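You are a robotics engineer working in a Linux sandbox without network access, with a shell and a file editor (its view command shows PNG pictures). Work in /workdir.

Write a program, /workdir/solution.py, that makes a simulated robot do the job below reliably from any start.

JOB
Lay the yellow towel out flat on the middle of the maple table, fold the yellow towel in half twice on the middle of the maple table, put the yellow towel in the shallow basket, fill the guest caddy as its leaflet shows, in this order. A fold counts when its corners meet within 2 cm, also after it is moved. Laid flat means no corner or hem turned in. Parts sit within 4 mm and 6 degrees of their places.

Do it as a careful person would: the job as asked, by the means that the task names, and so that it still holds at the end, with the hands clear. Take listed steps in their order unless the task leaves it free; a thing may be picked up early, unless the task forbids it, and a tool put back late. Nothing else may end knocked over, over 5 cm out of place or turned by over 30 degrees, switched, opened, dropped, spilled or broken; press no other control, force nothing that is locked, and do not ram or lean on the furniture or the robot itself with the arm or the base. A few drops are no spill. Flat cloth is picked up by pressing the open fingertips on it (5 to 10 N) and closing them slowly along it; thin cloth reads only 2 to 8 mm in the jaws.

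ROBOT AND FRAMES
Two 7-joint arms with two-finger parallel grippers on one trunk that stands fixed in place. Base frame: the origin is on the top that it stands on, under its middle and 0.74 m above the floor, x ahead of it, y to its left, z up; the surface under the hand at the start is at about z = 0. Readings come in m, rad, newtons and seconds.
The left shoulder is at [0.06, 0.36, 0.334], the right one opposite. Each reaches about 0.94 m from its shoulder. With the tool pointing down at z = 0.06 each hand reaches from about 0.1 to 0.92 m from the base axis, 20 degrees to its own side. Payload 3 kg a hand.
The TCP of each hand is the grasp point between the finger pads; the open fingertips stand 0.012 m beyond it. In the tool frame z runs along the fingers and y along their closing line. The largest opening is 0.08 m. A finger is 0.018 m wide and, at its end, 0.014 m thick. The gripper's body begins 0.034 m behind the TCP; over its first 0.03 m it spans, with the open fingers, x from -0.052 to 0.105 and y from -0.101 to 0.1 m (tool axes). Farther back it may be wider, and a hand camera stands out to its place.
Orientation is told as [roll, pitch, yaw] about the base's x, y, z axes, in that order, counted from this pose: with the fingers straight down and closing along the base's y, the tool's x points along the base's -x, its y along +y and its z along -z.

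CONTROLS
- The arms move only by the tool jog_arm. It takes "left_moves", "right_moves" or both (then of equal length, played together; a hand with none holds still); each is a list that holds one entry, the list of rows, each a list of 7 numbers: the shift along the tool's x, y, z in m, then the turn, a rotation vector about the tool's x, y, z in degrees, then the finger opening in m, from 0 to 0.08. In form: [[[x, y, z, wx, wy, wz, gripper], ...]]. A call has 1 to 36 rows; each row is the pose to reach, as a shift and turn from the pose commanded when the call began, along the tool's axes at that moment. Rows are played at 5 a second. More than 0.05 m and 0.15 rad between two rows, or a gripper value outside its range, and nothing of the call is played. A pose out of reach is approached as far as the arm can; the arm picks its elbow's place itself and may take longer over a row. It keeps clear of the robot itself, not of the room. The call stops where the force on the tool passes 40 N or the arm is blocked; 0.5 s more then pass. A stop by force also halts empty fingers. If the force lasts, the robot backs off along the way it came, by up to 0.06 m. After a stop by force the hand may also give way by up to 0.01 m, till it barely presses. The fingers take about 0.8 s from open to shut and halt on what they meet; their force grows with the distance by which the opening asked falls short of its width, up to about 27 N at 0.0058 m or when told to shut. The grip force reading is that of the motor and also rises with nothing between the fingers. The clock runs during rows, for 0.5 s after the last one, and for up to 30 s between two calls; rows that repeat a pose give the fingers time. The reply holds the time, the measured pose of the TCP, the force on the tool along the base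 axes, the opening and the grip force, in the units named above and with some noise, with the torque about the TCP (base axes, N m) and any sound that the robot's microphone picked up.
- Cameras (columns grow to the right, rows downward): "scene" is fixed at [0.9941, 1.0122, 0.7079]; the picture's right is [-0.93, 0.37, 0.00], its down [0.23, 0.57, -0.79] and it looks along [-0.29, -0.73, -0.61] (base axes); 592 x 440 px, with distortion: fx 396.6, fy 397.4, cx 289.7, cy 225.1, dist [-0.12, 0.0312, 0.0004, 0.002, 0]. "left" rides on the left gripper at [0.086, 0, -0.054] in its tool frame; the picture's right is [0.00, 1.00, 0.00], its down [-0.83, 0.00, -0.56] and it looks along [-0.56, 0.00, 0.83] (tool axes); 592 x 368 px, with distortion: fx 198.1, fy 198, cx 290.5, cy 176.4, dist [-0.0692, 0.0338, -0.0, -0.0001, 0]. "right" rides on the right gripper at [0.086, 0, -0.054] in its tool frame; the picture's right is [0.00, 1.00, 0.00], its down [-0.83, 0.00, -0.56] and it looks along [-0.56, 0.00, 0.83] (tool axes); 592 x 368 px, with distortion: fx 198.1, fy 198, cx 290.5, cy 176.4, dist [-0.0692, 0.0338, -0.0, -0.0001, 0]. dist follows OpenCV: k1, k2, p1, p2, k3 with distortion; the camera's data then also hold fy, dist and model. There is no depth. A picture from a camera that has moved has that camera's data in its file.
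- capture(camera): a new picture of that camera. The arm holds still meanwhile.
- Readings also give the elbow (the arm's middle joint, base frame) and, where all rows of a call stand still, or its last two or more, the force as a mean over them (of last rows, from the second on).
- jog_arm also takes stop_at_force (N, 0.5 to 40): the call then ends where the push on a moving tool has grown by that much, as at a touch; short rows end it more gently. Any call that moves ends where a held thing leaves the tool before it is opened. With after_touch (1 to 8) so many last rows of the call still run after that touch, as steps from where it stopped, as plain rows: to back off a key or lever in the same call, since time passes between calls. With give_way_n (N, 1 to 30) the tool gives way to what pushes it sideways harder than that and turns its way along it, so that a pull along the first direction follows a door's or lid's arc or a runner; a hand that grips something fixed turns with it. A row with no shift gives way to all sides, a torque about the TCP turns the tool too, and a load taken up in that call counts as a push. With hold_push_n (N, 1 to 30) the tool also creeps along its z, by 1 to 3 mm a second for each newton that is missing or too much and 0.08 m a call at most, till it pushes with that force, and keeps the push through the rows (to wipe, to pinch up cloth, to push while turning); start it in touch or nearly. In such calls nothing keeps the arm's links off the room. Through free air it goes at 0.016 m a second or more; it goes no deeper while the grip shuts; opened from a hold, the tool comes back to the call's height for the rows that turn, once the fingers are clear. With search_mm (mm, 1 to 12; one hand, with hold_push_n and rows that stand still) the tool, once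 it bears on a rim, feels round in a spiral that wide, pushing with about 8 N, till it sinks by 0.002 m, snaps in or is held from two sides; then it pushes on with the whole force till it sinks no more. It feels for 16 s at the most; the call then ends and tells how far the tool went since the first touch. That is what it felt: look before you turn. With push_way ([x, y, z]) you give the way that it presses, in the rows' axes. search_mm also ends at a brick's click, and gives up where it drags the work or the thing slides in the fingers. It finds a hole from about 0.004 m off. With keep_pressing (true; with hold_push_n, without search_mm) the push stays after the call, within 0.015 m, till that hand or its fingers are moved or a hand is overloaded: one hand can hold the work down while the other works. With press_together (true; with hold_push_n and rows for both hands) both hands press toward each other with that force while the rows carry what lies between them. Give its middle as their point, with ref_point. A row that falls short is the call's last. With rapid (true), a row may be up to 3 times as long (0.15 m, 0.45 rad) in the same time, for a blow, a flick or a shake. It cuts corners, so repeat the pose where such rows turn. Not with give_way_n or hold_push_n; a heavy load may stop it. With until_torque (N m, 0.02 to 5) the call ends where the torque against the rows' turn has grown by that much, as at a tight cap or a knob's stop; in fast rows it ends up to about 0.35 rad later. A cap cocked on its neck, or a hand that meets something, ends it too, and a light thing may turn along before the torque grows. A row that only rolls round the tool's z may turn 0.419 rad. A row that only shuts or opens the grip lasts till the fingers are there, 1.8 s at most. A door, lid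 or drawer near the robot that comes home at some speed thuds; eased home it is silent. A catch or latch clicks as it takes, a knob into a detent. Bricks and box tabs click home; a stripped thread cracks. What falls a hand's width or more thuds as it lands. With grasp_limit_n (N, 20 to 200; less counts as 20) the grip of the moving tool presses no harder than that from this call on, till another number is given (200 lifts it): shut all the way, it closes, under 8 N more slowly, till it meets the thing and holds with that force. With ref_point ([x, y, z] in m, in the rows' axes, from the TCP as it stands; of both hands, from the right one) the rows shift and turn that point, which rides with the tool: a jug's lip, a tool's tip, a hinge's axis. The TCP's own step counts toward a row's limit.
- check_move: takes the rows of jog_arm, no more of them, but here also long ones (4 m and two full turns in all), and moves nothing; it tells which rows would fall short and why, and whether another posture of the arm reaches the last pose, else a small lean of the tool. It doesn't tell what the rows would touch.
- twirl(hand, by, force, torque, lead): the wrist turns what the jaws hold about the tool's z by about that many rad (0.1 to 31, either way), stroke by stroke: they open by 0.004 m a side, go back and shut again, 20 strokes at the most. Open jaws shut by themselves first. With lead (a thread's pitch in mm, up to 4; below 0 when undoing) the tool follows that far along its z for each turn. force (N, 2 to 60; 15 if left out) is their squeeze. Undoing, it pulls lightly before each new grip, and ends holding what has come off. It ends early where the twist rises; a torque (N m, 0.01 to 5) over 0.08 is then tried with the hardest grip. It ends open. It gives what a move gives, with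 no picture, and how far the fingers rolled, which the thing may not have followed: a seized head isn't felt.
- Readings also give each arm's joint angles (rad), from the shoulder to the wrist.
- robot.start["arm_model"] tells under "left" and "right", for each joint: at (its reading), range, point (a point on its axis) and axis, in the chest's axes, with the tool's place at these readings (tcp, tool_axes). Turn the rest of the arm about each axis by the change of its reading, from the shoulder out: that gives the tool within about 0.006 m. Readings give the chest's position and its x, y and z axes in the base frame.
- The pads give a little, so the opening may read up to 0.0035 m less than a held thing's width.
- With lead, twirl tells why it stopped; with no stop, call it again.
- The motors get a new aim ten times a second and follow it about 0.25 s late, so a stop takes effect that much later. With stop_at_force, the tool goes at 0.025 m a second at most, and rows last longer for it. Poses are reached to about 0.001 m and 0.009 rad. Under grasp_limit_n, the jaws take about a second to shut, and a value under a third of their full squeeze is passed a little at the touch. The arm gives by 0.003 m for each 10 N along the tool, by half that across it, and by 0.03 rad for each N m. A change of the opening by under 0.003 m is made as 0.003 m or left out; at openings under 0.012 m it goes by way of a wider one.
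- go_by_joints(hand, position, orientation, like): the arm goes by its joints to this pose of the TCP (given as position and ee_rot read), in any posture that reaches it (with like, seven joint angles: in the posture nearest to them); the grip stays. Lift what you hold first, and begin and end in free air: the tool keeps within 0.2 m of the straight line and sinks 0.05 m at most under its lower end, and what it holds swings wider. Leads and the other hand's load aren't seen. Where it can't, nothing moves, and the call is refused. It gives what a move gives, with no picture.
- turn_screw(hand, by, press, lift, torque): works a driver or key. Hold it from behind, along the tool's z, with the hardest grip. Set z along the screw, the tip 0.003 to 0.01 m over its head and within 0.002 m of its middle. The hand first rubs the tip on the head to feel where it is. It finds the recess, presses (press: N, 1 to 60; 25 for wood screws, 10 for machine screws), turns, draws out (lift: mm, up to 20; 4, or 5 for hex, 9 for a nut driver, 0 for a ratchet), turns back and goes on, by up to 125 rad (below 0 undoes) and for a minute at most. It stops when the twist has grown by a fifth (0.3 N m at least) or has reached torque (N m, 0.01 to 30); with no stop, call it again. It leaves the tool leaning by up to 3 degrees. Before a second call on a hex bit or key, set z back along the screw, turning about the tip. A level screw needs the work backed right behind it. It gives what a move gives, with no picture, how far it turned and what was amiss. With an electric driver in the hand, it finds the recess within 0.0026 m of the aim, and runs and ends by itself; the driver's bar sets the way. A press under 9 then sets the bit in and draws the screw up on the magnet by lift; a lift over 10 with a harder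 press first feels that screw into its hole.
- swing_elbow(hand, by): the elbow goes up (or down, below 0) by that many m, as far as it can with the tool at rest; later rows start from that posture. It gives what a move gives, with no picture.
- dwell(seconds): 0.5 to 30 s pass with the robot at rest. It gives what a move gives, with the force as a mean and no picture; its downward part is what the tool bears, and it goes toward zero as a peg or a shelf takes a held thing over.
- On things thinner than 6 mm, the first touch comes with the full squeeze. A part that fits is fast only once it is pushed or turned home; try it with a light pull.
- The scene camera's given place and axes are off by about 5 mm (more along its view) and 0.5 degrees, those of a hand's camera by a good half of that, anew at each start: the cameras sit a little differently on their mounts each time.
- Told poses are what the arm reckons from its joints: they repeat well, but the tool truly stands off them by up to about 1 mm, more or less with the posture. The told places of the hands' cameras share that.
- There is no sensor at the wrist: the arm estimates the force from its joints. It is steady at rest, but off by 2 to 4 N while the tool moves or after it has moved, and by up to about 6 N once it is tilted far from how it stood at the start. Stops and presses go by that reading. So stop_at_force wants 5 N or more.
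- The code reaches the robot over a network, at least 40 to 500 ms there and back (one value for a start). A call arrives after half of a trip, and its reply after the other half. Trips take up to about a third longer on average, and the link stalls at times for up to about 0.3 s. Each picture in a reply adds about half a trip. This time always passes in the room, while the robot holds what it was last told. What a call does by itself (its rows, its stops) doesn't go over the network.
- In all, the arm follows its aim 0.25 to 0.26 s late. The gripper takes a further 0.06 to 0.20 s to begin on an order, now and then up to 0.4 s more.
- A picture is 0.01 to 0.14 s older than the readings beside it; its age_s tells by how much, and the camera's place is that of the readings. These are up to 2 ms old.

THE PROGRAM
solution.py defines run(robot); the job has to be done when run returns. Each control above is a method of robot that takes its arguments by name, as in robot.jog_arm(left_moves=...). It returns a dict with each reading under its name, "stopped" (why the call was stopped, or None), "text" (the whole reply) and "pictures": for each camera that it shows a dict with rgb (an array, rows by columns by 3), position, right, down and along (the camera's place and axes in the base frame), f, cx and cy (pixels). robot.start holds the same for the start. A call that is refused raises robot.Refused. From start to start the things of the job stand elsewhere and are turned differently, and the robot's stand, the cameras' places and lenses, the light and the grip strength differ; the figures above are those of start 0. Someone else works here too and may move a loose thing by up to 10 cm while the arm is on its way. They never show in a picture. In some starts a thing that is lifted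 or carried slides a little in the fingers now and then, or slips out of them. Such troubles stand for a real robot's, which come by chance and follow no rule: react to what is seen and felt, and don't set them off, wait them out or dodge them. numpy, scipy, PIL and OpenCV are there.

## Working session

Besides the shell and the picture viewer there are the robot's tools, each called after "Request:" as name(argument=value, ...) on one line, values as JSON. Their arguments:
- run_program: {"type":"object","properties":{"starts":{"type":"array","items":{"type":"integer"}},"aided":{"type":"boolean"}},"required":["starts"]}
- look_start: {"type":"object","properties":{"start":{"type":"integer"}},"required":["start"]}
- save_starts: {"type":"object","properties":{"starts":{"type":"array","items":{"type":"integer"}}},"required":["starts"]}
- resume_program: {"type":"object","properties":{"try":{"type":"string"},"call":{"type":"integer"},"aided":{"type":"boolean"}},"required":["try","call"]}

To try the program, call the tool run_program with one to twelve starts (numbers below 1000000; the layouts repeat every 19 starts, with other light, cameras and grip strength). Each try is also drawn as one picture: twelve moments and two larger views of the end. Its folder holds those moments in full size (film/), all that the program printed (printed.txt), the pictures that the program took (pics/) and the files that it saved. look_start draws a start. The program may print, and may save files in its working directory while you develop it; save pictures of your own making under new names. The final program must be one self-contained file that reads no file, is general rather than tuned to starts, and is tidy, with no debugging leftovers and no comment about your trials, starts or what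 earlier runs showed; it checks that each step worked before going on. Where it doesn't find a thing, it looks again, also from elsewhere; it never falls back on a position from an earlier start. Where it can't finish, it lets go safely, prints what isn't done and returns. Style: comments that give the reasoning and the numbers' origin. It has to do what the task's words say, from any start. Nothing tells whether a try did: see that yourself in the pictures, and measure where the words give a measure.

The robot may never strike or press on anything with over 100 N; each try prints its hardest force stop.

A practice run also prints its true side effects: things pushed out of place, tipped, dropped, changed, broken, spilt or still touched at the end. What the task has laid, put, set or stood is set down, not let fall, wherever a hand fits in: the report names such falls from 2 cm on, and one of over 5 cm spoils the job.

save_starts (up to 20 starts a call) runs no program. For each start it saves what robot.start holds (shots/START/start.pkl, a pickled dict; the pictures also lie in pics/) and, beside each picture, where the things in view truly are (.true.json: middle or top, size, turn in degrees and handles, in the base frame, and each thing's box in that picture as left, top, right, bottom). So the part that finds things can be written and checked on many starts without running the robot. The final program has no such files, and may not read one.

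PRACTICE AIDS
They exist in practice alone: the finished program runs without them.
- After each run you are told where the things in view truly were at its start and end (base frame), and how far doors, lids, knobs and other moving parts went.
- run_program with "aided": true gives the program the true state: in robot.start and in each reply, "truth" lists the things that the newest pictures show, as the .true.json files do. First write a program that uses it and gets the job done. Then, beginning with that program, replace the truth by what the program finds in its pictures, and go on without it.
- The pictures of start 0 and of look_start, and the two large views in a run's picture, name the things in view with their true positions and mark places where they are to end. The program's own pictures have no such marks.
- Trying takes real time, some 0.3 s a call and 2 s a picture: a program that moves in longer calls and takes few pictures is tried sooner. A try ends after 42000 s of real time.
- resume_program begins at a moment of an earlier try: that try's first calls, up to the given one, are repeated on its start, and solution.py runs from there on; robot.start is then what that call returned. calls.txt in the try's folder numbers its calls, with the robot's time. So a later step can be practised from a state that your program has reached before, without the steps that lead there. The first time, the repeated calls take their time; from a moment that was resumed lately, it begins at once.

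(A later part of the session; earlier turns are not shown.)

```bash
cd /workdir && for s in 1102 1103 1105 1106 1109 1111 1113 1117 1118; do echo "== $s"; sed -n '/^TIPPED/,$p' runs/074_start$s/log.txt | grep -v "merit" | cut -c1-190 | head -24; done; grep -n "SHORT" runs/074_start1108/log.txt | tail -3 | cut -c1-300
```

```text
== 1102
TIPPED cup [0.54,-0.196] t=472
  T dropped t=472 [-4.7,-195.5,-119.1] [0.535, -0.391, 0.025] [-0.005, 0.055] 90
fallen 0.29 0.00 0.15 0.82 (array([ 0.529, -0.431]), 165.0)
  lying 0.7922 (array([ 0.529, -0.429]), 345.0)
  T lying t=512 [-4.2,1.7,-144.7] [0.525, -0.43, 0.025] [-0.004, 0.054] 90
  end 345 0.37877652
  end 525 0.49779448
  lay clear (0.008, 0, 0, 0) (array([0.54 , 0.055]), np.float64(130.83291659941847))
  down [-0.0,0.1,-3.2] [0.0,-0.6,0.4]
  down [0.2,-0.006,-0.9] [0.4,-2.1,4.1]
  lying 0.8721 (array([0.54 , 0.053]), 135.0)
  T lying t=555 [0.7,-5.0,-145.2] [0.541, 0.05, 0.025] [-0.007, 0.057] 90
  end 135 0.13449515
SHORT None [0.51,0.082,0.13,0.498,0.095,0.13] [2.9,-1.2,-1.8,1.8,-1.3,1.3,2.1]
Trouble: a hand fell 18 mm short. 
  T trouble t=564 [31.3,-31.6,-105.1] [0.541, 0.05, 0.025] [-0.007, 0.057] 90
fallen 0.39 0.19 0.85 0.56 (array([0.54 , 0.057]), 315.0)
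  lying 0.8585 (array([0.54 , 0.053]), 135.0)
  T lying t=607 [1.2,-6.8,-144.3] [0.541, 0.05, 0.025] [-0.007, 0.057] 90
  end 135 0.14088285
SHORT None [0.511,0.082,0.131,0.498,0.095,0.13] [2.9,-1.2,-1.8,1.8,-1.3,1.3,2.1]
Trouble: a hand fell 18 mm short. 
  T trouble t=615 [30.1,-32.2,-106.1] [0.541, 0.05, 0.025] [-0.007, 0.057] 90
fallen 0.34 0.20 0.83 0.57 (array([0.541, 0.055]), 315.0)
== 1103
TIPPED cup [0.565,-0.078] t=500
  T dropped t=500 [-7.9,-52.9,-120.0] [0.558, -0.131, 0.025] [-0.01, 0.06] 90
fallen 0.59 0.73 0.91 0.92 (array([ 0.557, -0.124]), 105.0)
  lying 0.9012 (array([ 0.559, -0.13 ]), 104.0)
  T lying t=534 [1.0,-7.6,-145.2] [0.558, -0.131, 0.025] [-0.01, 0.06] 90
  end 104 0.35697025
  end 284 0.20978467
  lay clear (0.008, 0, 0, 0) (array([0.54 , 0.132]), np.float64(-115.41478190971394))
  down [0.2,0.1,-3.5] [-0.2,-2.4,0.7]
  down [-0.2,-0.527,-1.9] [-0.6,-1.4,2.4]
  lying 0.8705 (array([0.538, 0.13 ]), 245.0)
  T lying t=567 [-1.5,-2.1,-145.2] [0.539, 0.13, 0.025] [-0.01, 0.06] 90
  end 245 0.07350411
  end 425 0.27098408
  down [-0.8,-0.2,-3.0] [4.1,-3.5,-0.6]
  down [0.785,0.28,1.8] [-0.8,-0.9,2.2]
  T stood t=597 [-0.6,-3.5,-125.3] [0.53, 0.112, 0.035] [0.0, 0.07] 0
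cup grip 0 0 0 [8.0,8.0]
  measured 0.9479 [-0.086,0.226,0.137]
  seat 0.4375 0.9792 [-0.071,-0.267]
  down [0.836,0.112,-0.161] [-2.2,-0.4,4.7]
  measured 0.7604 [-0.356,-0.123,1.213]
  T seated t=626 [0.9,-1.1,-85.2] [0.686, 0.042, 0.04] [0.005, 0.075] 0
RECOVERED cup 625.9
== 1105
TIPPED shampoo [0.628,-0.057] t=507
  T dropped t=507 [-59.0,91.3,-129.9] [0.57, 0.035, 0.015] [-0.003, 0.033] 90
fallen 0.00 0.41 0.45 0.00 (array([0.571, 0.038]), 72.0)
  lying 0.5141 (array([0.571, 0.034]), 69.0)
  T lying t=552 [-0.9,-4.2,-154.7] [0.57, 0.035, 0.015] [-0.003, 0.033] 90
  lay clear (0.008, 0, 0, 0) (array([0.54 , 0.062]), np.float64(131.31264109580775))
  down [-0.3,-0.7,-3.3] [-3.1,-0.3,0.8]
  down [0.3,-0.354,-1.4] [-2.5,-0.5,3.6]
  lying 0.335 (array([0.544, 0.068]), 135.0)
  T lying t=584 [4.3,4.5,-155.2] [0.544, 0.067, 0.015] [-0.002, 0.032] 90
  down [-0.3,-0.2,-2.2] [-2.6,2.0,0.5]
  down [1.0,-0.0,2.9] [-1.0,-1.8,0.7]
  T stood t=611 [-3.3,1.9,-120.7] [0.532, 0.079, 0.039] [0.0, 0.078] 0
shampoo grip 0 0 0 [8.0,8.0]
  measured 0.8125 [-1.8,-0.0,2.5]
  seat 0.7465 1 [0.248,-0.161]
  down [-0.023,0.267,1.669] [-2.3,-1.1,0.7]
  measured 0.9375 [-1.082,0.66,1.921]
  T seated t=647 [0.6,0.6,-80.1] [0.66, -0.051, 0.044] [0.005, 0.083] 0
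RECOVERED shampoo 646.7
== 1106
TIPPED cup [0.602,-0.105] t=723
  T dropped t=723 [-71.5,-2.4,-107.4] [0.531, -0.108, 0.037] [-0.001, 0.074] 65
fallen 0.35 0.01 0.44 0.66 (array([ 0.489, -0.207]), 86.0)
  lying 0.4567 (array([ 0.487, -0.211]), 273.0)
  T lying t=772 [42.2,99.7,-133.2] [0.531, -0.108, 0.037] [-0.001, 0.074] 65
  end 273 0.15017276
  end 453 0.4633439
  lay clear (np.float64(-0.007006765011252081), -210, 180, 30) (array([0.54 , 0.087]), np.float64(132.94970019086466))
Trouble: there is no room for the hand round the cup. 
  T trouble t=784 [42.7,163.7,-93.6] [0.531, -0.108, 0.037] [-0.001, 0.074] 65
fallen 0.37 0.01 0.44 0.64 (array([ 0.487, -0.215]), 267.0)
  lying 0.4538 (array([ 0.485, -0.211]), 267.0)
  T lying t=836 [44.1,107.2,-133.3] [0.531, -0.108, 0.037] [-0.001, 0.074] 65
  end 267 0.15093961
  end 447 0.44799823
  lay clear (np.float64(-0.0015529424194422967), -210, 180, 30) (array([0.54 , 0.089]), np.float64(133.07121272454182))
  down [-0.105,-0.224,-2.0] [-1.6,-0.8,2.0]
Trouble: the fingers did not close on the cup. 
  T trouble t=862 [43.0,102.6,6.5] [0.528, -0.109, 0.035] [-0.001, 0.071] 69
TIME UP
== 1109
TIPPED shampoo [0.538,-0.137] t=516
  T dropped t=516 [29.8,-13.7,-115.8] [0.568, -0.151, 0.029] [0.005, 0.052] 95
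fallen 0.05 0.09 0.18 0.11 (array([ 0.57 , -0.158]), 349.0)
  lying 0.05914 (array([ 0.568, -0.15 ]), 349.0)
  T lying t=552 [-2.6,6.2,-141.2] [0.568, -0.151, 0.029] [0.005, 0.052] 95
Trouble: the shampoo does not lie where it should. 
  T trouble t=552 [-2.6,6.2,-141.2] [0.568, -0.151, 0.029] [0.005, 0.052] 95
fallen 0.05 0.09 0.19 0.11 (array([ 0.57 , -0.158]), 346.0)
  lying 0.06183 (array([ 0.568, -0.15 ]), 349.0)
  T lying t=592 [-2.4,7.9,-141.5] [0.568, -0.151, 0.029] [0.005, 0.052] 95
Trouble: the shampoo does not lie where it should. 
  T trouble t=592 [-2.4,7.9,-141.5] [0.568, -0.151, 0.029] [0.005, 0.052] 95
fallen 0.04 0.09 0.19 0.12 (array([ 0.57 , -0.157]), 349.0)
  lying 0.06281 (array([ 0.568, -0.149]), 349.0)
  T lying t=630 [-1.9,7.0,-141.0] [0.568, -0.151, 0.029] [0.005, 0.052] 95
Trouble: the shampoo does not lie where it should. 
  T trouble t=630 [-1.9,7.0,-141.0] [0.568, -0.151, 0.029] [0.005, 0.052] 95
fallen 0.05 0.10 0.19 0.12 (array([ 0.57 , -0.159]), 348.0)
  lying 0.05861 (array([ 0.566, -0.151]), 349.0)
  T lying t=670 [-1.8,6.7,-139.7] [0.568, -0.151, 0.029] [0.005, 0.052] 95
Trouble: the shampoo does not lie where it should. 
  T trouble t=670 [-1.8,6.7,-139.7] [0.568, -0.151, 0.029] [0.005, 0.052] 95
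NOT RECOVERED shampoo the shampoo does not lie where it should
== 1111
TIPPED shampoo [0.592,-0.076] t=680
  T dropped t=680 [-48.8,-1.8,-128.7] [0.544, -0.078, 0.015] [-0.003, 0.033] 90
fallen 0.07 0.21 0.07 0.47 (array([ 0.546, -0.074]), 89.0)
  lying 0.4592 (array([ 0.544, -0.078]), 101.0)
  T lying t=718 [-1.8,-4.1,-154.6] [0.544, -0.078, 0.015] [-0.003, 0.033] 90
  lay clear (np.float64(-0.013393427776922553), -225, 180, 45) (array([0.484, 0.21 ]), np.float64(143.32695538449897))
Trouble: there is no room for the hand round the shampoo. 
  T trouble t=718 [-1.8,-4.1,-154.6] [0.544, -0.078, 0.015] [-0.003, 0.033] 90
fallen 0.06 0.18 0.08 0.49 (array([ 0.546, -0.074]), 89.0)
  lying 0.4474 (array([ 0.544, -0.078]), 101.0)
  T lying t=760 [-1.4,-3.7,-154.5] [0.544, -0.078, 0.015] [-0.003, 0.033] 90
  lay clear (np.float64(-0.013527056079670946), -225, 180, 45) (array([0.484, 0.21 ]), np.float64(143.38155464181142))
Trouble: there is no room for the hand round the shampoo. 
  T trouble t=760 [-1.4,-3.7,-154.5] [0.544, -0.078, 0.015] [-0.003, 0.033] 90
fallen 0.06 0.21 0.09 0.49 (array([ 0.546, -0.075]), 89.0)
  lying 0.4434 (array([ 0.544, -0.077]), 101.0)
  T lying t=799 [-1.8,-3.0,-154.7] [0.544, -0.078, 0.015] [-0.003, 0.033] 90
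  lay clear (np.float64(-0.014227015631800469), -225, 180, 45) (array([0.482, 0.211]), np.float64(143.5589103735357))
Trouble: there is no room for the hand round the shampoo. 
  T trouble t=799 [-1.8,-3.0,-154.7] [0.544, -0.078, 0.015] [-0.003, 0.033] 90
fallen 0.06 0.20 0.07 0.47 (array([ 0.545, -0.074]), 93.0)
  lying 0.4358 (array([ 0.543, -0.078]), 101.0)
  T lying t=839 [-0.9,-3.9,-155.3] [0.544, -0.078, 0.015] [-0.003, 0.033] 90
  lay clear (np.float64(-0.014135893949640101), -225, 180, 45) (array([0.484, 0.21 ]), np.float64(143.38005020591098))
== 1113
TIPPED shampoo [0.499,-0.101] t=428
  T dropped t=428 [-17.9,0.0,-123.6] [0.482, -0.101, 0.022] [-0.006, 0.049] 101
fallen 0.24 0.00 0.38 0.23 (array([ 0.49 , -0.083]), 143.0)
  lying 0.3035 (array([ 0.49 , -0.075]), 148.0)
  T lying t=462 [-7.6,-18.4,-147.6] [0.482, -0.101, 0.022] [-0.006, 0.049] 101
  lay clear (np.float64(-0.0010843075790579818), -15, 0, 15) (array([0.54 , 0.143]), np.float64(136.35048104623553))
SHORT stopped in row 8 (right hand): the force on the tool passed its limit at 53 N (the readings are from after the stop); the commanded pose is now the measured one [0.489,-0.075,0.047,0.4
Trouble: stopped in row 8 (right hand): the force on the tool passed its limit at 53 N (the readings are from after the stop); the commanded pose is now the measured one. 
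  T trouble t=466 [-7.3,-26.0,-26.4] [0.482, -0.101, 0.021] [-0.006, 0.049] 100
fallen 0.21 0.00 0.40 0.17 (array([ 0.488, -0.08 ]), 145.0)
  lying 0.2248 (array([ 0.49 , -0.076]), 145.0)
  T lying t=504 [-7.8,-23.6,-151.8] [0.48, -0.103, 0.019] [-0.001, 0.039] 90
Trouble: the shampoo does not lie where it should. 
  T trouble t=504 [-7.8,-23.6,-151.8] [0.48, -0.103, 0.019] [-0.001, 0.039] 90
fallen 0.22 0.00 0.41 0.17 (array([ 0.489, -0.08 ]), 145.0)
  lying 0.2305 (array([ 0.489, -0.076]), 145.0)
  T lying t=543 [-8.3,-23.2,-151.6] [0.48, -0.103, 0.019] [-0.001, 0.039] 90
Trouble: the shampoo does not lie where it should. 
  T trouble t=543 [-8.3,-23.2,-151.6] [0.48, -0.103, 0.019] [-0.001, 0.039] 90
fallen 0.21 0.00 0.40 0.17 (array([ 0.489, -0.08 ]), 145.0)
  lying 0.2373 (array([ 0.489, -0.076]), 145.0)
  T lying t=583 [-8.6,-23.3,-151.4] [0.48, -0.103, 0.019] [-0.001, 0.039] 90
Trouble: the shampoo does not lie where it should. 
  T trouble t=583 [-8.6,-23.3,-151.4] [0.48, -0.103, 0.019] [-0.001, 0.039] 90
== 1117
TIPPED cup [0.619,-0.45] t=483
  T dropped t=483 [27.5,-11.5,-94.9] [0.646, -0.462, 0.05] [0.015, 0.085] 0
cup grip 0 0 0 [8.0,8.0]
  measured 0.8958 [-0.455,0.159,0.504]
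  seat 0.4931 0.9792 [0.082,-0.356]
  down [0.365,0.361,-0.109] [-1.6,1.0,7.0]
  measured 0.9167 [-0.345,0.101,-0.156]
  T seated t=528 [0.2,0.8,-85.0] [0.681, -0.408, 0.04] [0.005, 0.075] 0
RECOVERED cup 527.9
== 1118
TIPPED body wash [0.512,-0.088] t=477
  T dropped t=477 [81.7,-15.7,-120.8] [0.595, -0.103, 0.024] [-0.006, 0.055] 105
fallen 0.00 0.15 0.05 0.06 (array([ 0.591, -0.103]), 46.0)
  lying 0.1673 (array([ 0.593, -0.103]), 45.0)
  T lying t=518 [4.1,0.4,-145.3] [0.595, -0.103, 0.024] [-0.006, 0.055] 105
Trouble: the body wash does not lie where it should. 
  T trouble t=518 [4.1,0.4,-145.3] [0.595, -0.103, 0.024] [-0.006, 0.055] 105
fallen 0.00 0.16 0.05 0.04 (array([ 0.591, -0.103]), 45.0)
  lying 0.159 (array([ 0.595, -0.103]), 45.0)
  T lying t=565 [4.1,0.0,-146.0] [0.595, -0.103, 0.024] [-0.006, 0.055] 105
Trouble: the body wash does not lie where it should. 
  T trouble t=565 [4.1,0.0,-146.0] [0.595, -0.103, 0.024] [-0.006, 0.055] 105
fallen 0.00 0.17 0.03 0.05 (array([ 0.591, -0.103]), 45.0)
  lying 0.1525 (array([ 0.595, -0.105]), 42.0)
  T lying t=611 [3.8,0.5,-145.4] [0.595, -0.103, 0.024] [-0.006, 0.055] 105
Trouble: the body wash does not lie where it should. 
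  T trouble t=611 [3.8,0.5,-145.4] [0.595, -0.103, 0.024] [-0.006, 0.055] 105
fallen 0.00 0.16 0.06 0.06 (array([ 0.591, -0.103]), 45.0)
  lying 0.1516 (array([ 0.593, -0.103]), 45.0)
  T lying t=658 [5.4,0.3,-146.2] [0.595, -0.103, 0.024] [-0.006, 0.055] 105
Trouble: the body wash does not lie where it should. 
  T trouble t=658 [5.4,0.3,-146.2] [0.595, -0.103, 0.024] [-0.006, 0.055] 105
NOT RECOVERED body wash the body wash does not lie where it should
99:SHORT None [0.646,-0.021,0.157,0.653,-0.055,0.118] [2.9,-1.5,-1.6,1.4,-1.5,1.6,0.5]
102:SHORT None [0.657,-0.021,0.142,0.662,-0.042,0.118] [2.9,-1.5,-1.6,1.4,-1.5,1.6,-2.0]
105:SHORT None [0.645,-0.029,0.137,0.646,-0.046,0.118] [2.9,-1.5,-1.6,1.4,-1.5,1.6,-1.2]
```

```bash
cd /workdir && cat dev/stow_table.txt | cut -c1-200 | head -70; diff dev/src_070/5_towel.py dev/src_071/5_towel.py | cut -c1-170 | head -70
```

```text
_TABLE={613.9: ('399', [0.591, 0.149], 90.3, [0.505, 0.477], 19.0, 58, 0.172, 0.744), 1715.3: ('400', [0.587, 0.234], 88.5, [0.498, 0.52], -7.0, 56, 0.2718, 0.74), 346.2: ('402', [0.59, 0.15], 90.9, [
43d42
<         self.ends = None  # the bearing of its loose corners from its middle, once folded twice
105c104,105
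<     def let_go(self, hands):
---
>     def let_go(self, hands, stroke=0.0):
>         """A stroke towards the robot lays over the pleats that the fingers leave standing."""
106a107,108
>         if stroke:
>             self.together([{hand: Pose(self.robot.point(hand) - [stroke, 0, 0]) for hand in hands}], step=0.015)
333c335
<     def inspect(self, layers, floor=0.0, yaw=0):
---
>     def inspect(self, layers):
336c338
<         box, flaw = self.measure(self.box.middle, floor + layers * LAYER - 0.003, yaw)
---
>         box, flaw = self.measure(self.box.middle, layers * LAYER - 0.003)
338c340
<         flaws, sizes = {1: (0.018, 0.009), 2: (0.0105, 0.0045), 4: (0.013, 0.0045)}[layers]
---
>         flaws, sizes = {1: (0.018, 0.009), 2: (0.016, 0.005), 4: (0.013, 0.0045)}[layers]
353c355,357
<         line, high, y = box.middle, length + 0.028, self.y_fold + span / 2
---
>         # The half that ends below runs round the outside of the bend at the jaws, so it is
>         # left 4 mm longer than the other.
>         line, high, y = box.middle - 0.002 * way(angle + 90), length + 0.028, self.y_fold + span / 2
367c371
<         self.let_go(HANDS)
---
>         self.let_go(HANDS, 0.045 if layers == 1 else 0)
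369c373,374
<         self.box, self.ends = Box(np.array([edge + path[-1][0] - 0.02 + half[1], y]), 90, half), 90 - angle
---
>         self.box = Box(np.array([edge + path[-1][0] - 0.02 + half[1], y]), 90, half)
>         self.ends = 90 - angle  #DBG
376,379d380
<         box, basket = self.inspect(4), self.room.find_basket_again()
<         self.carry(box, nearest(box.angle + 90, 180, 180), basket, 0.0)
< 
<     def carry(self, box, lead, basket, floor, inset=0.05, along=0.0, finish=-0.002):
381,383c382,384
<         aim = nearest(basket.angle + 90, 270, 180)
<         along *= np.sign(way(self.ends) @ way(lead + 90))
<         spot = box.middle + np.array([box.half[1] - inset, along]) @ spin(lead).T
---
>         box, basket = self.inspect(4), self.room.find_basket_again()
>         lead, aim = nearest(box.angle + 90, 180, 180), nearest(basket.angle + 90, 270, 180)
>         spot = box.middle + (box.half[1] - kind.opening / 2 - 0.007) * way(lead)
386c387
<         self.pinch({LEFT: Pose(at(spot, kind.z + floor), pointing(lead - 270))}, kind)
---
>         self.pinch({LEFT: Pose(at(spot, kind.z), pointing(lead - 270))}, kind)
388c389
<         low = robot.point(LEFT)[2] - floor + BASKET_FLOOR
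---
>         low = robot.point(LEFT)[2] + BASKET_FLOOR + 0.002
390,391c391,392
<         def over(u, z):
<             return robot.reach(LEFT, at(basket.middle + np.array([u, along]) @ spin(aim).T, z), aim - 270)
---
>         def over(*path):
>             return [robot.reach(LEFT, at(basket.middle + u * way(aim), z), aim - 270) for u, z in path]
394c395
<         robot.go(LEFT, over(-0.16, 0.165), over(-0.15, 0.135), over(-0.11, 0.13), step=0.035)
---
>         robot.go(LEFT, *over((-0.16, 0.165), (-0.15, 0.135), (-0.11, 0.13)), step=0.035)
396,397c397,398
<         robot.go(LEFT, over(-0.085, 0.1), over(-0.05, 0.085), over(-0.03, 0.06), over(-0.017, 0.044), over(finish, low + 0.002), step=0.014)
```

```bash
cd /workdir && diff dev/src_071/5_towel.py dev/src_072/5_towel.py | cut -c1-170 | head -90; for s in 1102 1103 1105 1106 1109 1111 1113 1117 1118; do echo "== $s" $(sed -n '/^check 2/,/^check 4/p' runs/074_start$s/log.txt | grep "pinched\|lifted\|laid" | cut -c1-110); done;  for s in 1001 1002 1003 1005 1006 1007 1008 1009 1012 1013; do echo "== $s" $(sed -n '/^check 2/,/^check 4/p' runs/073_start$s/log.txt | grep "pinched\|lifted\|laid" | cut -c1-110 | head -5); done
```

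```text
10c10
< # roll.  A bend moves each layer along the next, so the thicker stack is kept straight longer.
---
> # roll.  It is 3 cm thick at its foot, and all of that has to clear the edge at first.
12c12
<            2: ((0.033, 0.108, 30), (-0.092, 0.11, 21), (-0.142, 0.085, 17), (-0.182, 0.055, 13), (-0.2, 0.033, 10))}
---
>            2: ((0.033, 0.083, 30), (-0.032, 0.042, 25), (-0.092, 0.034, 15), (-0.175, 0.032, 10))}
30,32c30,32
<     half = way(angle) * span / 2
<     return {LEFT: Pose(at(middle + half, z), pointing(angle - 180, -lean, roll)),
<             RIGHT: Pose(at(middle - half, z), pointing(angle, -lean, -roll))}
---
>     half, (left, right) = way(angle) * span / 2, np.broadcast_to(lean, 2)
>     return {LEFT: Pose(at(middle + half, z), pointing(angle - 180, -left, roll)),
>             RIGHT: Pose(at(middle - half, z), pointing(angle, -right, -roll))}
42a43
>         self.crease = None  # the side of the basket to which the last crease points
48,50c49,50
<         # The right hand's y in the folds; the basket's own place stays free.
<         basket = room.homes.get("basket", room.basket).corners()[:, 1].min()
<         self.y_fold = max(min(max(tray + 0.12, caddy + 0.06), 0.155, basket - 0.22), caddy + 0.04)
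---
>         # The right hand's y in the folds: clear of tray and caddy, and within its reach.
>         self.y_fold = max(min(max(tray + 0.12, caddy + 0.06), 0.155), caddy + 0.04)
349a350
>         kind = kind._replace(opening=kind.opening + 0.012 * min(self.misses, 2), push=kind.push + min(self.misses, 1))
355,357c356,357
<         # The half that ends below runs round the outside of the bend at the jaws, so it is
<         # left 4 mm longer than the other.
<         line, high, y = box.middle - 0.002 * way(angle + 90), length + 0.028, self.y_fold + span / 2
---
>         line, high, y = box.middle, length + 0.028, self.y_fold + span / 2
>         self.misses += 1
359,360c359,360
<         # Two layers doubled read 8 mm and more in the jaws, one alone 7 mm at the most.
<         if layers == 2 and min(map(robot.width, HANDS)) < 0.0075:
---
>         # Two layers doubled read about 9 mm in the jaws, one alone 4 to 7 mm.
>         if layers == 2 and min(map(robot.width, HANDS)) < 0.007:
365,366c365
<         # The hanging stack is 3 cm thick at its foot, and all of it has to clear the edge.
<         path = DRAW_IN[layers]
---
>         self.misses, path = 0, DRAW_IN[layers]
374c373
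<         self.ends = 90 - angle  #DBG
---
>         self.ends, self.order = 90 - angle, None  #DBG
379,380c378,380
<         """The left hand pinches all four layers next to the last crease, where they are tied
<         to each other, and draws the towel crosswise into the basket, from the far side."""
---
>         """Both hands pinch all four layers next to the last crease, where they are tied to
>         each other, and draw the towel in over the basket's far rim.  Held at both ends it
>         stays straight, and the rim makes its loose edges trail."""
382,389c382,391
<         box, basket = self.inspect(4), self.room.find_basket_again()
<         lead, aim = nearest(box.angle + 90, 180, 180), nearest(basket.angle + 90, 270, 180)
<         spot = box.middle + (box.half[1] - kind.opening / 2 - 0.007) * way(lead)
<         robot.by_joints(LEFT, Pose(at(spot, 0.15), pointing(lead - 270)))
<         stack(self, 'start', lead)  #DBG
<         self.pinch({LEFT: Pose(at(spot, kind.z), pointing(lead - 270))}, kind)
<         stack(self, 'pinch', lead)  #DBG
<         low = robot.point(LEFT)[2] + BASKET_FLOOR + 0.002
---
>         box, basket = self.inspect(4), self.room.basket
>         # The right hand's lean is for its reach; near its shoulder it would straighten the wrist.
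>         right = np.interp(basket.middle[1], [0.1, 0.46], [2, 20])
>         lean = max(24 - right, 10), right
>         span, aim = 2 * box.half[0] - 0.05, nearest(basket.angle, 90, 180)
>         line = box.middle + (box.half[1] - kind.opening / 2 - 0.007) * way(box.angle + 90)
>         stack(self, 'start', box.angle + 90)  #DBG
>         self.pinch(back_to_back(line, kind.z, span, box.angle, lean), kind)
>         stack(self, 'pinch', box.angle + 90)  #DBG
>         low = max(robot.point(hand)[2] for hand in HANDS) + BASKET_FLOOR + 0.002
392,400c394,400
<             return [robot.reach(LEFT, at(basket.middle + u * way(aim), z), aim - 270) for u, z in path]
<         robot.go(LEFT, Pose(at(spot, 0.06)), Pose(at(spot + 0.03 * way(lead), 0.165)), step=0.025)
<         stack(self, 'hang ', lead)  #DBG
<         robot.go(LEFT, *over((-0.16, 0.165), (-0.15, 0.135), (-0.11, 0.13)), step=0.035)
<         # The loose edges brush over the rim, so they trail when they reach the floor.
<         robot.go(LEFT, *over((-0.085, 0.1), (-0.05, 0.085), (-0.03, 0.06), (-0.017, 0.044), (0.007, low)), step=0.014)
<         self.ends += aim - lead  #DBG
<         stack(self, 'down ', aim)  #DBG
<         if not self.holds(LEFT):
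---
>             return [back_to_back(basket.middle + u * way(aim - 90), z, span, aim, lean) for u, z in path]
>         self.together([back_to_back(line, 0.15, span, box.angle, lean)], step=0.025)
>         stack(self, 'hang ', box.angle + 90)  #DBG
== 1102 pinched m1 [704.5,179.2,22.2,10.5,-180.5] [539.7,184.0,20.0,8.4,-0.4] lifted 0.0084 0.0084 laid 0.0077 0.0074
== 1103 pinched m1 [712.9,268.6,22.0,8.7,-180.8] [545.9,272.7,20.2,8.4,-0.7] lifted 0.0081 0.0084 laid 0.0074 0.0074
== 1105 pinched m1 [705.2,183.8,21.9,11.5,-180.3] [538.1,188.3,19.8,8.4,0.0] lifted 0.0088 0.008 laid 0.0077 0.0073
== 1106 pinched m1 [700.3,212.6,21.6,8.5,-181.3] [535.5,217.6,20.9,7.8,-1.2] lifted 0.0081 0.0078 laid 0.0074 0.007
== 1109 pinched m1 [706.8,214.3,22.1,9.4,-180.0] [541.3,217.0,20.4,8.6,-0.2] lifted 0.0083 0.0085 laid 0.0074 0.0078
== 1111 pinched m1 [710.5,274.6,21.8,9.0,-179.4] [543.8,278.7,21.0,8.4,0.9] lifted 0.009 0.0083 laid 0.0076 0.0075
== 1113 pinched m1 [705.1,272.6,22.1,9.7,-180.1] [540.3,274.7,20.6,8.4,0.2] lifted 0.0083 0.0084 laid 0.0076 0.0076
== 1117 pinched m1 [538.6,-119.5,19.3,8.4,-0.1] [699.8,-118.1,21.7,8.1,179.9] lifted 0.0084 0.0078 laid 0.0078 0.0072
== 1118 pinched m1 [710.8,278.8,21.0,9.2,-179.1] [543.4,278.8,20.1,9.0,0.4] lifted 0.0088 0.0088 laid 0.0075 0.0078
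== 1001 pinched m1 [706.5,186.3,20.5,9.2,-179.3] [538.3,187.6,19.9,8.5,0.6] lifted 0.0088 0.0082 laid 0.0075 0.0072
== 1002 pinched m1 [706.5,256.0,22.0,8.9,-181.2] [538.6,261.5,21.2,8.6,-0.8] lifted 0.0086 0.0084 laid 0.0074 0.0074
== 1003 pinched m1 [538.6,-122.5,20.9,7.8,1.5] [702.1,-118.9,21.0,8.4,181.3] lifted 0.0078 0.0084 laid 0.007 0.0075
== 1005 pinched m1 [699.1,176.7,22.9,10.6,-180.3] [531.9,179.6,20.4,7.7,-0.1] pinched m2 [700.0,178.0,22.4,9.0,-179.2] [536.0,178.8,20.5,9.0,0.5] lifted 0.0086 0.009 laid 0.0086 0.0086
== 1006 pinched m1 [702.0,180.3,20.2,6.7,-179.3] [537.8,180.4,20.6,8.1,0.7] pinched m2 [703.3,176.8,23.7,9.7,-179.8] [542.1,181.4,19.6,8.8,-0.1] lifted 0.0085 0.0087 laid 0.0081 0.0083
== 1007 pinched m1 [703.0,178.0,21.8,9.4,-179.5] [536.8,179.5,20.3,8.8,0.4] lifted 0.009 0.0087 laid 0.0078 0.0078 pinched m1 [705.8,182.0,21.8,9.2,-178.9] [540.5,181.6,20.4,8.5,1.1] lifted 0.0088 0.0085
== 1008 pinched m1 [700.8,262.2,21.2,8.9,-182.1] [535.5,269.6,20.1,8.9,-2.3] lifted 0.0089 0.0089 laid 0.0077 0.0077
== 1009 pinched m1 [704.2,277.5,21.5,6.5,-180.7] [540.2,282.5,20.5,8.7,-0.1] pinched m2 [704.6,277.6,21.5,8.7,-181.6] [543.7,284.1,20.2,9.1,-0.9] lifted 0.0087 0.0091 laid 0.0084 0.0091
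== 1012 pinched m1 [712.1,275.5,21.0,9.2,-181.4] [544.5,280.8,19.7,8.5,-1.3] lifted 0.009 0.0083 laid 0.0081 0.0075
== 1013 pinched m1 [702.6,78.7,20.5,8.3,-181.1] [538.3,82.8,21.1,9.4,-0.8] lifted 0.0081 0.0082 laid 0.0071 0.0075
```

```bash
cd /workdir && for f in runs/073_*/log.txt runs/072_*/log.txt; do grep -q "^S " $f && echo "== $f" && grep "^S start\|^S pinch\|^S hang\|^S open" $f | cut -c3-128; done
```

```text
== runs/073_start1001/log.txt
start out -16  -4   4   1 | along   7   1  -1   5 | z   3   5   9  19 | gap 21 | in 294 150 tcp 302.8 w 40.0 46.1 open 0.28 t=
pinch out -17  -3   3  -2 | along   3   0   0   4 | z   2   8  13  25 | gap 20 | in  98  63 tcp 24.8 w 20.5 18.1 open 0.18 t=3
hang  out -10  -3   3  11 | along   5  -1   1  -2 | z  77  59  64  73 | gap 22 | in  99  19 tcp 143.6 w 16.7 17.8 open 0.12 t=
open  out -19   0   0  -3 | along   5   0   0   1 | z  11  12  18  28 | gap 20 | in 101 100 tcp 115.0 w 80.0 80.0 open 0.24 t=
== runs/073_start1002/log.txt
start out -16  -2   2  -6 | along   4   0   0  12 | z   3   7  12  20 | gap 18 | in 281 159 tcp 303.1 w 40.1 46.4 open 0.28 t=
pinch out -13  -2   2 -12 | along   3   0   0   7 | z   3  12  17  33 | gap 15 | in  94  65 tcp 26.7 w 18.8 18.2 open 0.17 t=4
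hang  out -18  -3   3  15 | along  -5   1  -1  11 | z  62  56  63  84 | gap 37 | in  91  21 tcp 144.5 w 18.5 16.8 open 0.11 t=
open  out -18   0   0 -14 | along   3   1  -1   9 | z  11  11  18  29 | gap 19 | in  93 105 tcp 116.4 w 79.6 80.0 open 0.23 t=
== runs/073_start1003/log.txt
start out -12  -3   3   1 | along  -1   0   0   7 | z   3   7  13  19 | gap 16 | in -30 151 tcp 302.5 w 40.0 46.4 open 0.28 t=
pinch out  -9  -2   2  -3 | along  -2   0   0   8 | z   3  13  21  29 | gap 12 | in  94  56 tcp 26.9 w 19.4 18.0 open 0.16 t=3
hang  out -13  -2   2  14 | along  -5   0   0  12 | z  66  69  74  84 | gap 33 | in  93  18 tcp 142.8 w 16.8 17.7 open 0.11 t=
open  out  -8  -2   2   0 | along  -7   1  -1   8 | z  11  16  21  27 | gap 17 | in  97  90 tcp 117.5 w 79.5 80.0 open 0.24 t=
== runs/073_start1005/log.txt
start out -12  -2   2  -6 | along   1   1  -1   1 | z   3   7  12  20 | gap 14 | in 298 141 tcp 302.6 w 40.0 46.4 open 0.27 t=
pinch out  -9  -1   1 -11 | along   0   0   0   1 | z   3   9  14  24 | gap 12 | in 100  67 tcp 25.6 w 16.6 17.3 open 0.16 t=3
hang  out -12  -6   6  15 | along  -1  -1   1   2 | z  52  58  64  83 | gap 27 | in  98  13 tcp 143.3 w 16.0 16.6 open 0.10 t=
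open  out  -5   0   0 -13 | along  -3  -1   1   4 | z  11  16  22  28 | gap 14 | in 101 101 tcp 116.2 w 79.7 80.0 open 0.23 t=
== runs/073_start1006/log.txt
start out -18  -2   2  -3 | along   2  -1   1   6 | z   3   7  13  20 | gap 20 | in 295 146 tcp 302.4 w 39.9 46.2 open 0.27 t=
pinch out -17  -1   1 -11 | along   1  -1   1   5 | z   3  10  16  25 | gap 18 | in  96  64 tcp 26.3 w 14.3 15.5 open 0.17 t=3
hang  out -16  -3   3  11 | along  -7  -1   1  13 | z  52  52  54  78 | gap 33 | in  89   9 tcp 142.7 w 13.9 15.1 open 0.10 t=
open  out  -7  -1   1 -11 | along  -5   1  -1   9 | z  11  17  23  27 | gap 16 | in  95 102 tcp 117.7 w 79.7 79.7 open 0.23 t=
== runs/073_start1007/log.txt
start out -16   0   0   1 | along   6   0   0   8 | z   3   3   9  16 | gap 18 | in 272 156 tcp 302.9 w 40.3 45.8 open 0.28 t=
pinch out -16   0   0  -7 | along   5  -2   2   5 | z   3   5  12  23 | gap 18 | in  96  68 tcp 26.3 w 18.5 17.4 open 0.18 t=3
hang  out -12  -5   5  26 | along   8   0   0   5 | z  50  53  61  77 | gap 38 | in  94   4 tcp 144.6 w 17.2 16.1 open 0.11 t=
open  out   0   2  -2  -9 | along   9   1  -1   4 | z  11  17  23  30 | gap 11 | in  97 101 tcp 117.2 w 80.0 80.0 open 0.22 t=
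start out -18  -2   2  -1 | along   7   0   0   8 | z   3   3   8  17 | gap 21 | in 270 156 tcp 302.5 w 40.3 45.6 open 0.28 t=
pinch out -19  -2   2  -4 | along   5  -1   1   4 | z   3   3   8  22 | gap 21 | in  96  67 tcp 26.0 w 18.7 17.8 open 0.19 t=8
hang  out  -5  -3   3  25 | along  13  -1   1   4 | z  53  49  57  76 | gap 31 | in  92  10 tcp 143.3 w 15.3 16.3 open 0.12 t=
== runs/073_start1008/log.txt
start out -13  -3   3  -2 | along   4  -1   1   9 | z   3   5  11  17 | gap 16 | in 291 152 tcp 303.2 w 40.3 45.8 open 0.28 t=
pinch out -11  -2   2 -11 | along   4   0   0  11 | z   4   8  17  27 | gap 16 | in  90  67 tcp 27.1 w 18.5 17.5 open 0.17 t=5
hang  out -29  -4   4  21 | along  -2   1  -1  17 | z  64  59  66  88 | gap 53 | in  86  13 tcp 145.6 w 16.8 17.3 open 0.12 t=
open  out -56  -1   1 -11 | along -20   1  -1  13 | z  11  11  17  26 | gap 60 | in  90 102 tcp 116.1 w 79.9 79.4 open 0.25 t=
== runs/073_start1009/log.txt
start out -20  -1   1  -5 | along   5  -3   3   9 | z   3   4   9  20 | gap 21 | in 293 148 tcp 303.7 w 39.5 46.0 open 0.27 t=
pinch out -20   0   0 -11 | along   3  -3   3   7 | z   3   3   8  24 | gap 20 | in  94  69 tcp 26.5 w 18.2 18.2 open 0.17 t=5
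hang  out -10  -4   4  33 | along   5  -3   3   9 | z  65  54  60  82 | gap 43 | in  90   2 tcp 144.2 w 17.9 17.5 open 0.10 t=
open  out -21   0   0 -12 | along   3  -2   2   8 | z  11  11  16  27 | gap 21 | in  91 103 tcp 116.2 w 79.8 80.2 open 0.27 t=
== runs/073_start1011/log.txt
start out -12  -8   8   7 | along   5   1  -1   6 | z   3   7   9  18 | gap 21 | in 284 153 tcp 303.0 w 39.5 45.8 open 0.27 t=
pinch out -12  -7   7   3 | along   4   1  -1  -1 | z   3   8  11  28 | gap 20 | in  95  65 tcp 25.8 w 17.1 16.4 open 0.18 t=3
hang  out -11  -4   4  28 | along   1   0   0   0 | z  48  61  56  70 | gap 40 | in  90  12 tcp 143.2 w 15.7 15.7 open 0.12 t=
open  out  21  -5   5   5 | along  -2   0   0   3 | z  12  16  21  30 | gap 26 | in  92 100 tcp 116.3 w 80.1 79.8 open 0.25 t=
== runs/073_start1012/log.txt
start out -14  -4   4  -2 | along   3  -1   1   7 | z   3   6  10  19 | gap 18 | in 283 155 tcp 302.2 w 39.9 46.5 open 0.26 t=
pinch out -12  -3   3 -10 | along   0  -1   1   5 | z   3   9  14  28 | gap 15 | in  96  65 tcp 25.8 w 18.6 20.3 open 0.17 t=5
hang  out -19  -3   3  20 | along   2   0   0  11 | z  54  59  63  89 | gap 40 | in  92  18 tcp 142.7 w 18.1 18.4 open 0.11 t=
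open  out  -2  -2   2 -14 | along   2  -1   1  11 | z  11  17  22  28 | gap 19 | in  91 103 tcp 116.9 w 80.0 80.0 open 0.23 t=
== runs/073_start1013/log.txt
start out -13  -3   3  -1 | along   4   1  -1   6 | z   3   6  12  19 | gap 16 | in 296 147 tcp 302.8 w 40.1 46.5 open 0.28 t=
pinch out  -9  -1   1 -14 | along   2   1  -1   5 | z   4  10  18  29 | gap 16 | in  96  64 tcp 25.1 w 17.9 17.4 open 0.16 t=4
hang  out -10  -4   4  12 | along   0   0   0  13 | z  53  54  59  83 | gap 25 | in  90  18 tcp 142.6 w 17.1 16.8 open 0.11 t=
open  out  -7  -1   1 -14 | along   4   0   0  12 | z  11  15  22  28 | gap 19 | in  91 104 tcp 115.6 w 80.0 80.0 open 0.23 t=
== runs/073_start1018/log.txt
start out -28   0   0  -2 | along  11  -1   1   8 | z   3   3  10  15 | gap 30 | in 294 142 tcp 303.2 w 40.0 46.4 open 0.27 t=
pinch out -26  -1   1  -5 | along  10  -1   1   9 | z   3   3  15  24 | gap 29 | in  93  64 tcp 25.3 w 20.9 20.5 open 0.18 t=6
hang  out -14  -3   3   8 | along   9   0   0  13 | z  77  58  62  83 | gap 23 | in  90  17 tcp 145.2 w 19.4 18.7 open 0.11 t=
open  out -25   0   0 -12 | along   7  -1   1  11 | z  11  12  20  25 | gap 26 | in  92 102 tcp 121.8 w 79.9 79.6 open 0.20 t=
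== runs/072_start903/log.txt
start out -17   0   0   2 | along   4   0   0   3 | z   3   3   9  19 | gap 19 | in 298 144 tcp 302.6 w 40.2 46.2 open 0.28 t=
pinch out -17   0   0  -1 | along   4   0   0   2 | z   3   7  13  27 | gap 17 | in  96  62 tcp 26.6 w 19.6 20.4 open 0.17 t=3
hang  out -13  -9   9  25 | along   4   0   0  -3 | z  77  64  76  87 | gap 40 | in 100  18 tcp 145.1 w 16.6 17.6 open 0.11 t=
open  out -14   1  -1   1 | along   5   0   0  -3 | z  11  12  19  29 | gap 17 | in 101  93 tcp 118.0 w 80.0 80.0 open 0.25 t=
== runs/072_start905/log.txt
start out -15   1  -1 -11 | along   5   0   0   9 | z   3   6  12  21 | gap 17 | in 292 151 tcp 303.1 w 40.1 46.4 open 0.27 t=
pinch out -14   1  -1 -12 | along   2   0   0   8 | z   3   9  14  22 | gap 16 | in  95  67 tcp 26.1 w 17.5 18.1 open 0.16 t=3
hang  out -16  -2   2  23 | along   7  -1   1   6 | z  67  56  65  89 | gap 39 | in  93  16 tcp 143.0 w 17.0 17.7 open 0.11 t=
== runs/072_start907/log.txt
start out -18  -1   1   1 | along   4   0   0   4 | z   3   3   9  19 | gap 19 | in 285 144 tcp 302.4 w 40.3 46.5 open 0.27 t=
pinch out -16   0   0  -9 | along   2   0   0  -2 | z   3   5  11  30 | gap 17 | in  99  71 tcp 25.7 w 18.2 15.8 open 0.18 t=3
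hang  out -18  -6   6  36 | along   3   0   0 -11 | z  50  53  58  85 | gap 56 | in  96  16 tcp 143.0 w 16.5 15.2 open 0.11 t=
open  out  -9   0   0  -3 | along   2   0   0  -4 | z  11  15  21  33 | gap 10 | in  98 107 tcp 116.2 w 79.9 79.9 open 0.25 t=
== runs/072_start908/log.txt
start out -16  -2   2  -2 | along   6   0   0   8 | z   3   7  12  20 | gap 20 | in -29 139 tcp 302.5 w 40.3 46.2 open 0.26 t=
pinch out -14  -1   1  -7 | along   5   1  -1   6 | z   3  10  18  30 | gap 17 | in  95  59 tcp 26.8 w 20.5 16.5 open 0.18 t=3
hang  out   4 -10  10  18 | along -34   0   0  10 | z   7  65  70  82 | gap 46 | in  91   2 tcp 143.5 w 19.1 14.2 open 0.11 t=
open  out  50  -2   2   1 | along -27   1  -1   8 | z  15  12  19  27 | gap 60 | in  96  85 tcp 119.3 w 79.9 79.5 open 0.25 t=
== runs/072_start909/log.txt
start out -13  -2   2 -10 | along   5  -1   1  14 | z   3   6  11  19 | gap 17 | in 290 150 tcp 302.6 w 40.5 46.5 open 0.27 t=
pinch out -11  -2   2 -13 | along   3  -1   1  11 | z   3  10  15  25 | gap 17 | in  92  68 tcp 24.6 w 18.5 20.8 open 0.18 t=5
hang  out -14  -3   3  16 | along  -1   0   0  12 | z  56  56  62  82 | gap 33 | in  91  15 tcp 142.8 w 17.7 17.0 open 0.11 t=
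open  out -12   0   0 -14 | along   0   0   0  10 | z  11  15  20  30 | gap 17 | in  98  88 tcp 123.0 w 80.0 80.0 open 0.24 t=
== runs/072_start910/log.txt
start out -11  -7   7   8 | along   3   0   0   2 | z   3   7   8  16 | gap 19 | in 300 134 tcp 303.1 w 40.3 46.0 open 0.27 t=
pinch out -10  -6   6   5 | along   3  -1   1   0 | z   3   7  10  21 | gap 16 | in  92  62 tcp 26.3 w 15.9 16.6 open 0.18 t=3
hang  out  -7  -3   3  33 | along  -2  -2   2 -14 | z  65  71  64  81 | gap 42 | in  96  18 tcp 144.6 w 15.3 15.3 open 0.12 t=
== runs/072_start911/log.txt
start out -24   0   0   1 | along  11   1  -1   5 | z   3   3   9  17 | gap 27 | in 295 143 tcp 302.6 w 40.2 46.2 open 0.27 t=
pinch out -25   0   0   0 | along  11   0   0   5 | z   2   3   9  21 | gap 27 | in  92  69 tcp 26.3 w 16.2 16.5 open 0.18 t=3
hang  out  -7  -3   3  22 | along  14   1  -1   3 | z  67  53  59  65 | gap 31 | in  88  12 tcp 142.8 w 15.9 15.9 open 0.12 t=
open  out -24  -1   1   3 | along  12   1  -1   1 | z  11  11  17  26 | gap 29 | in  92 100 tcp 117.5 w 79.9 79.7 open 0.21 t=
```

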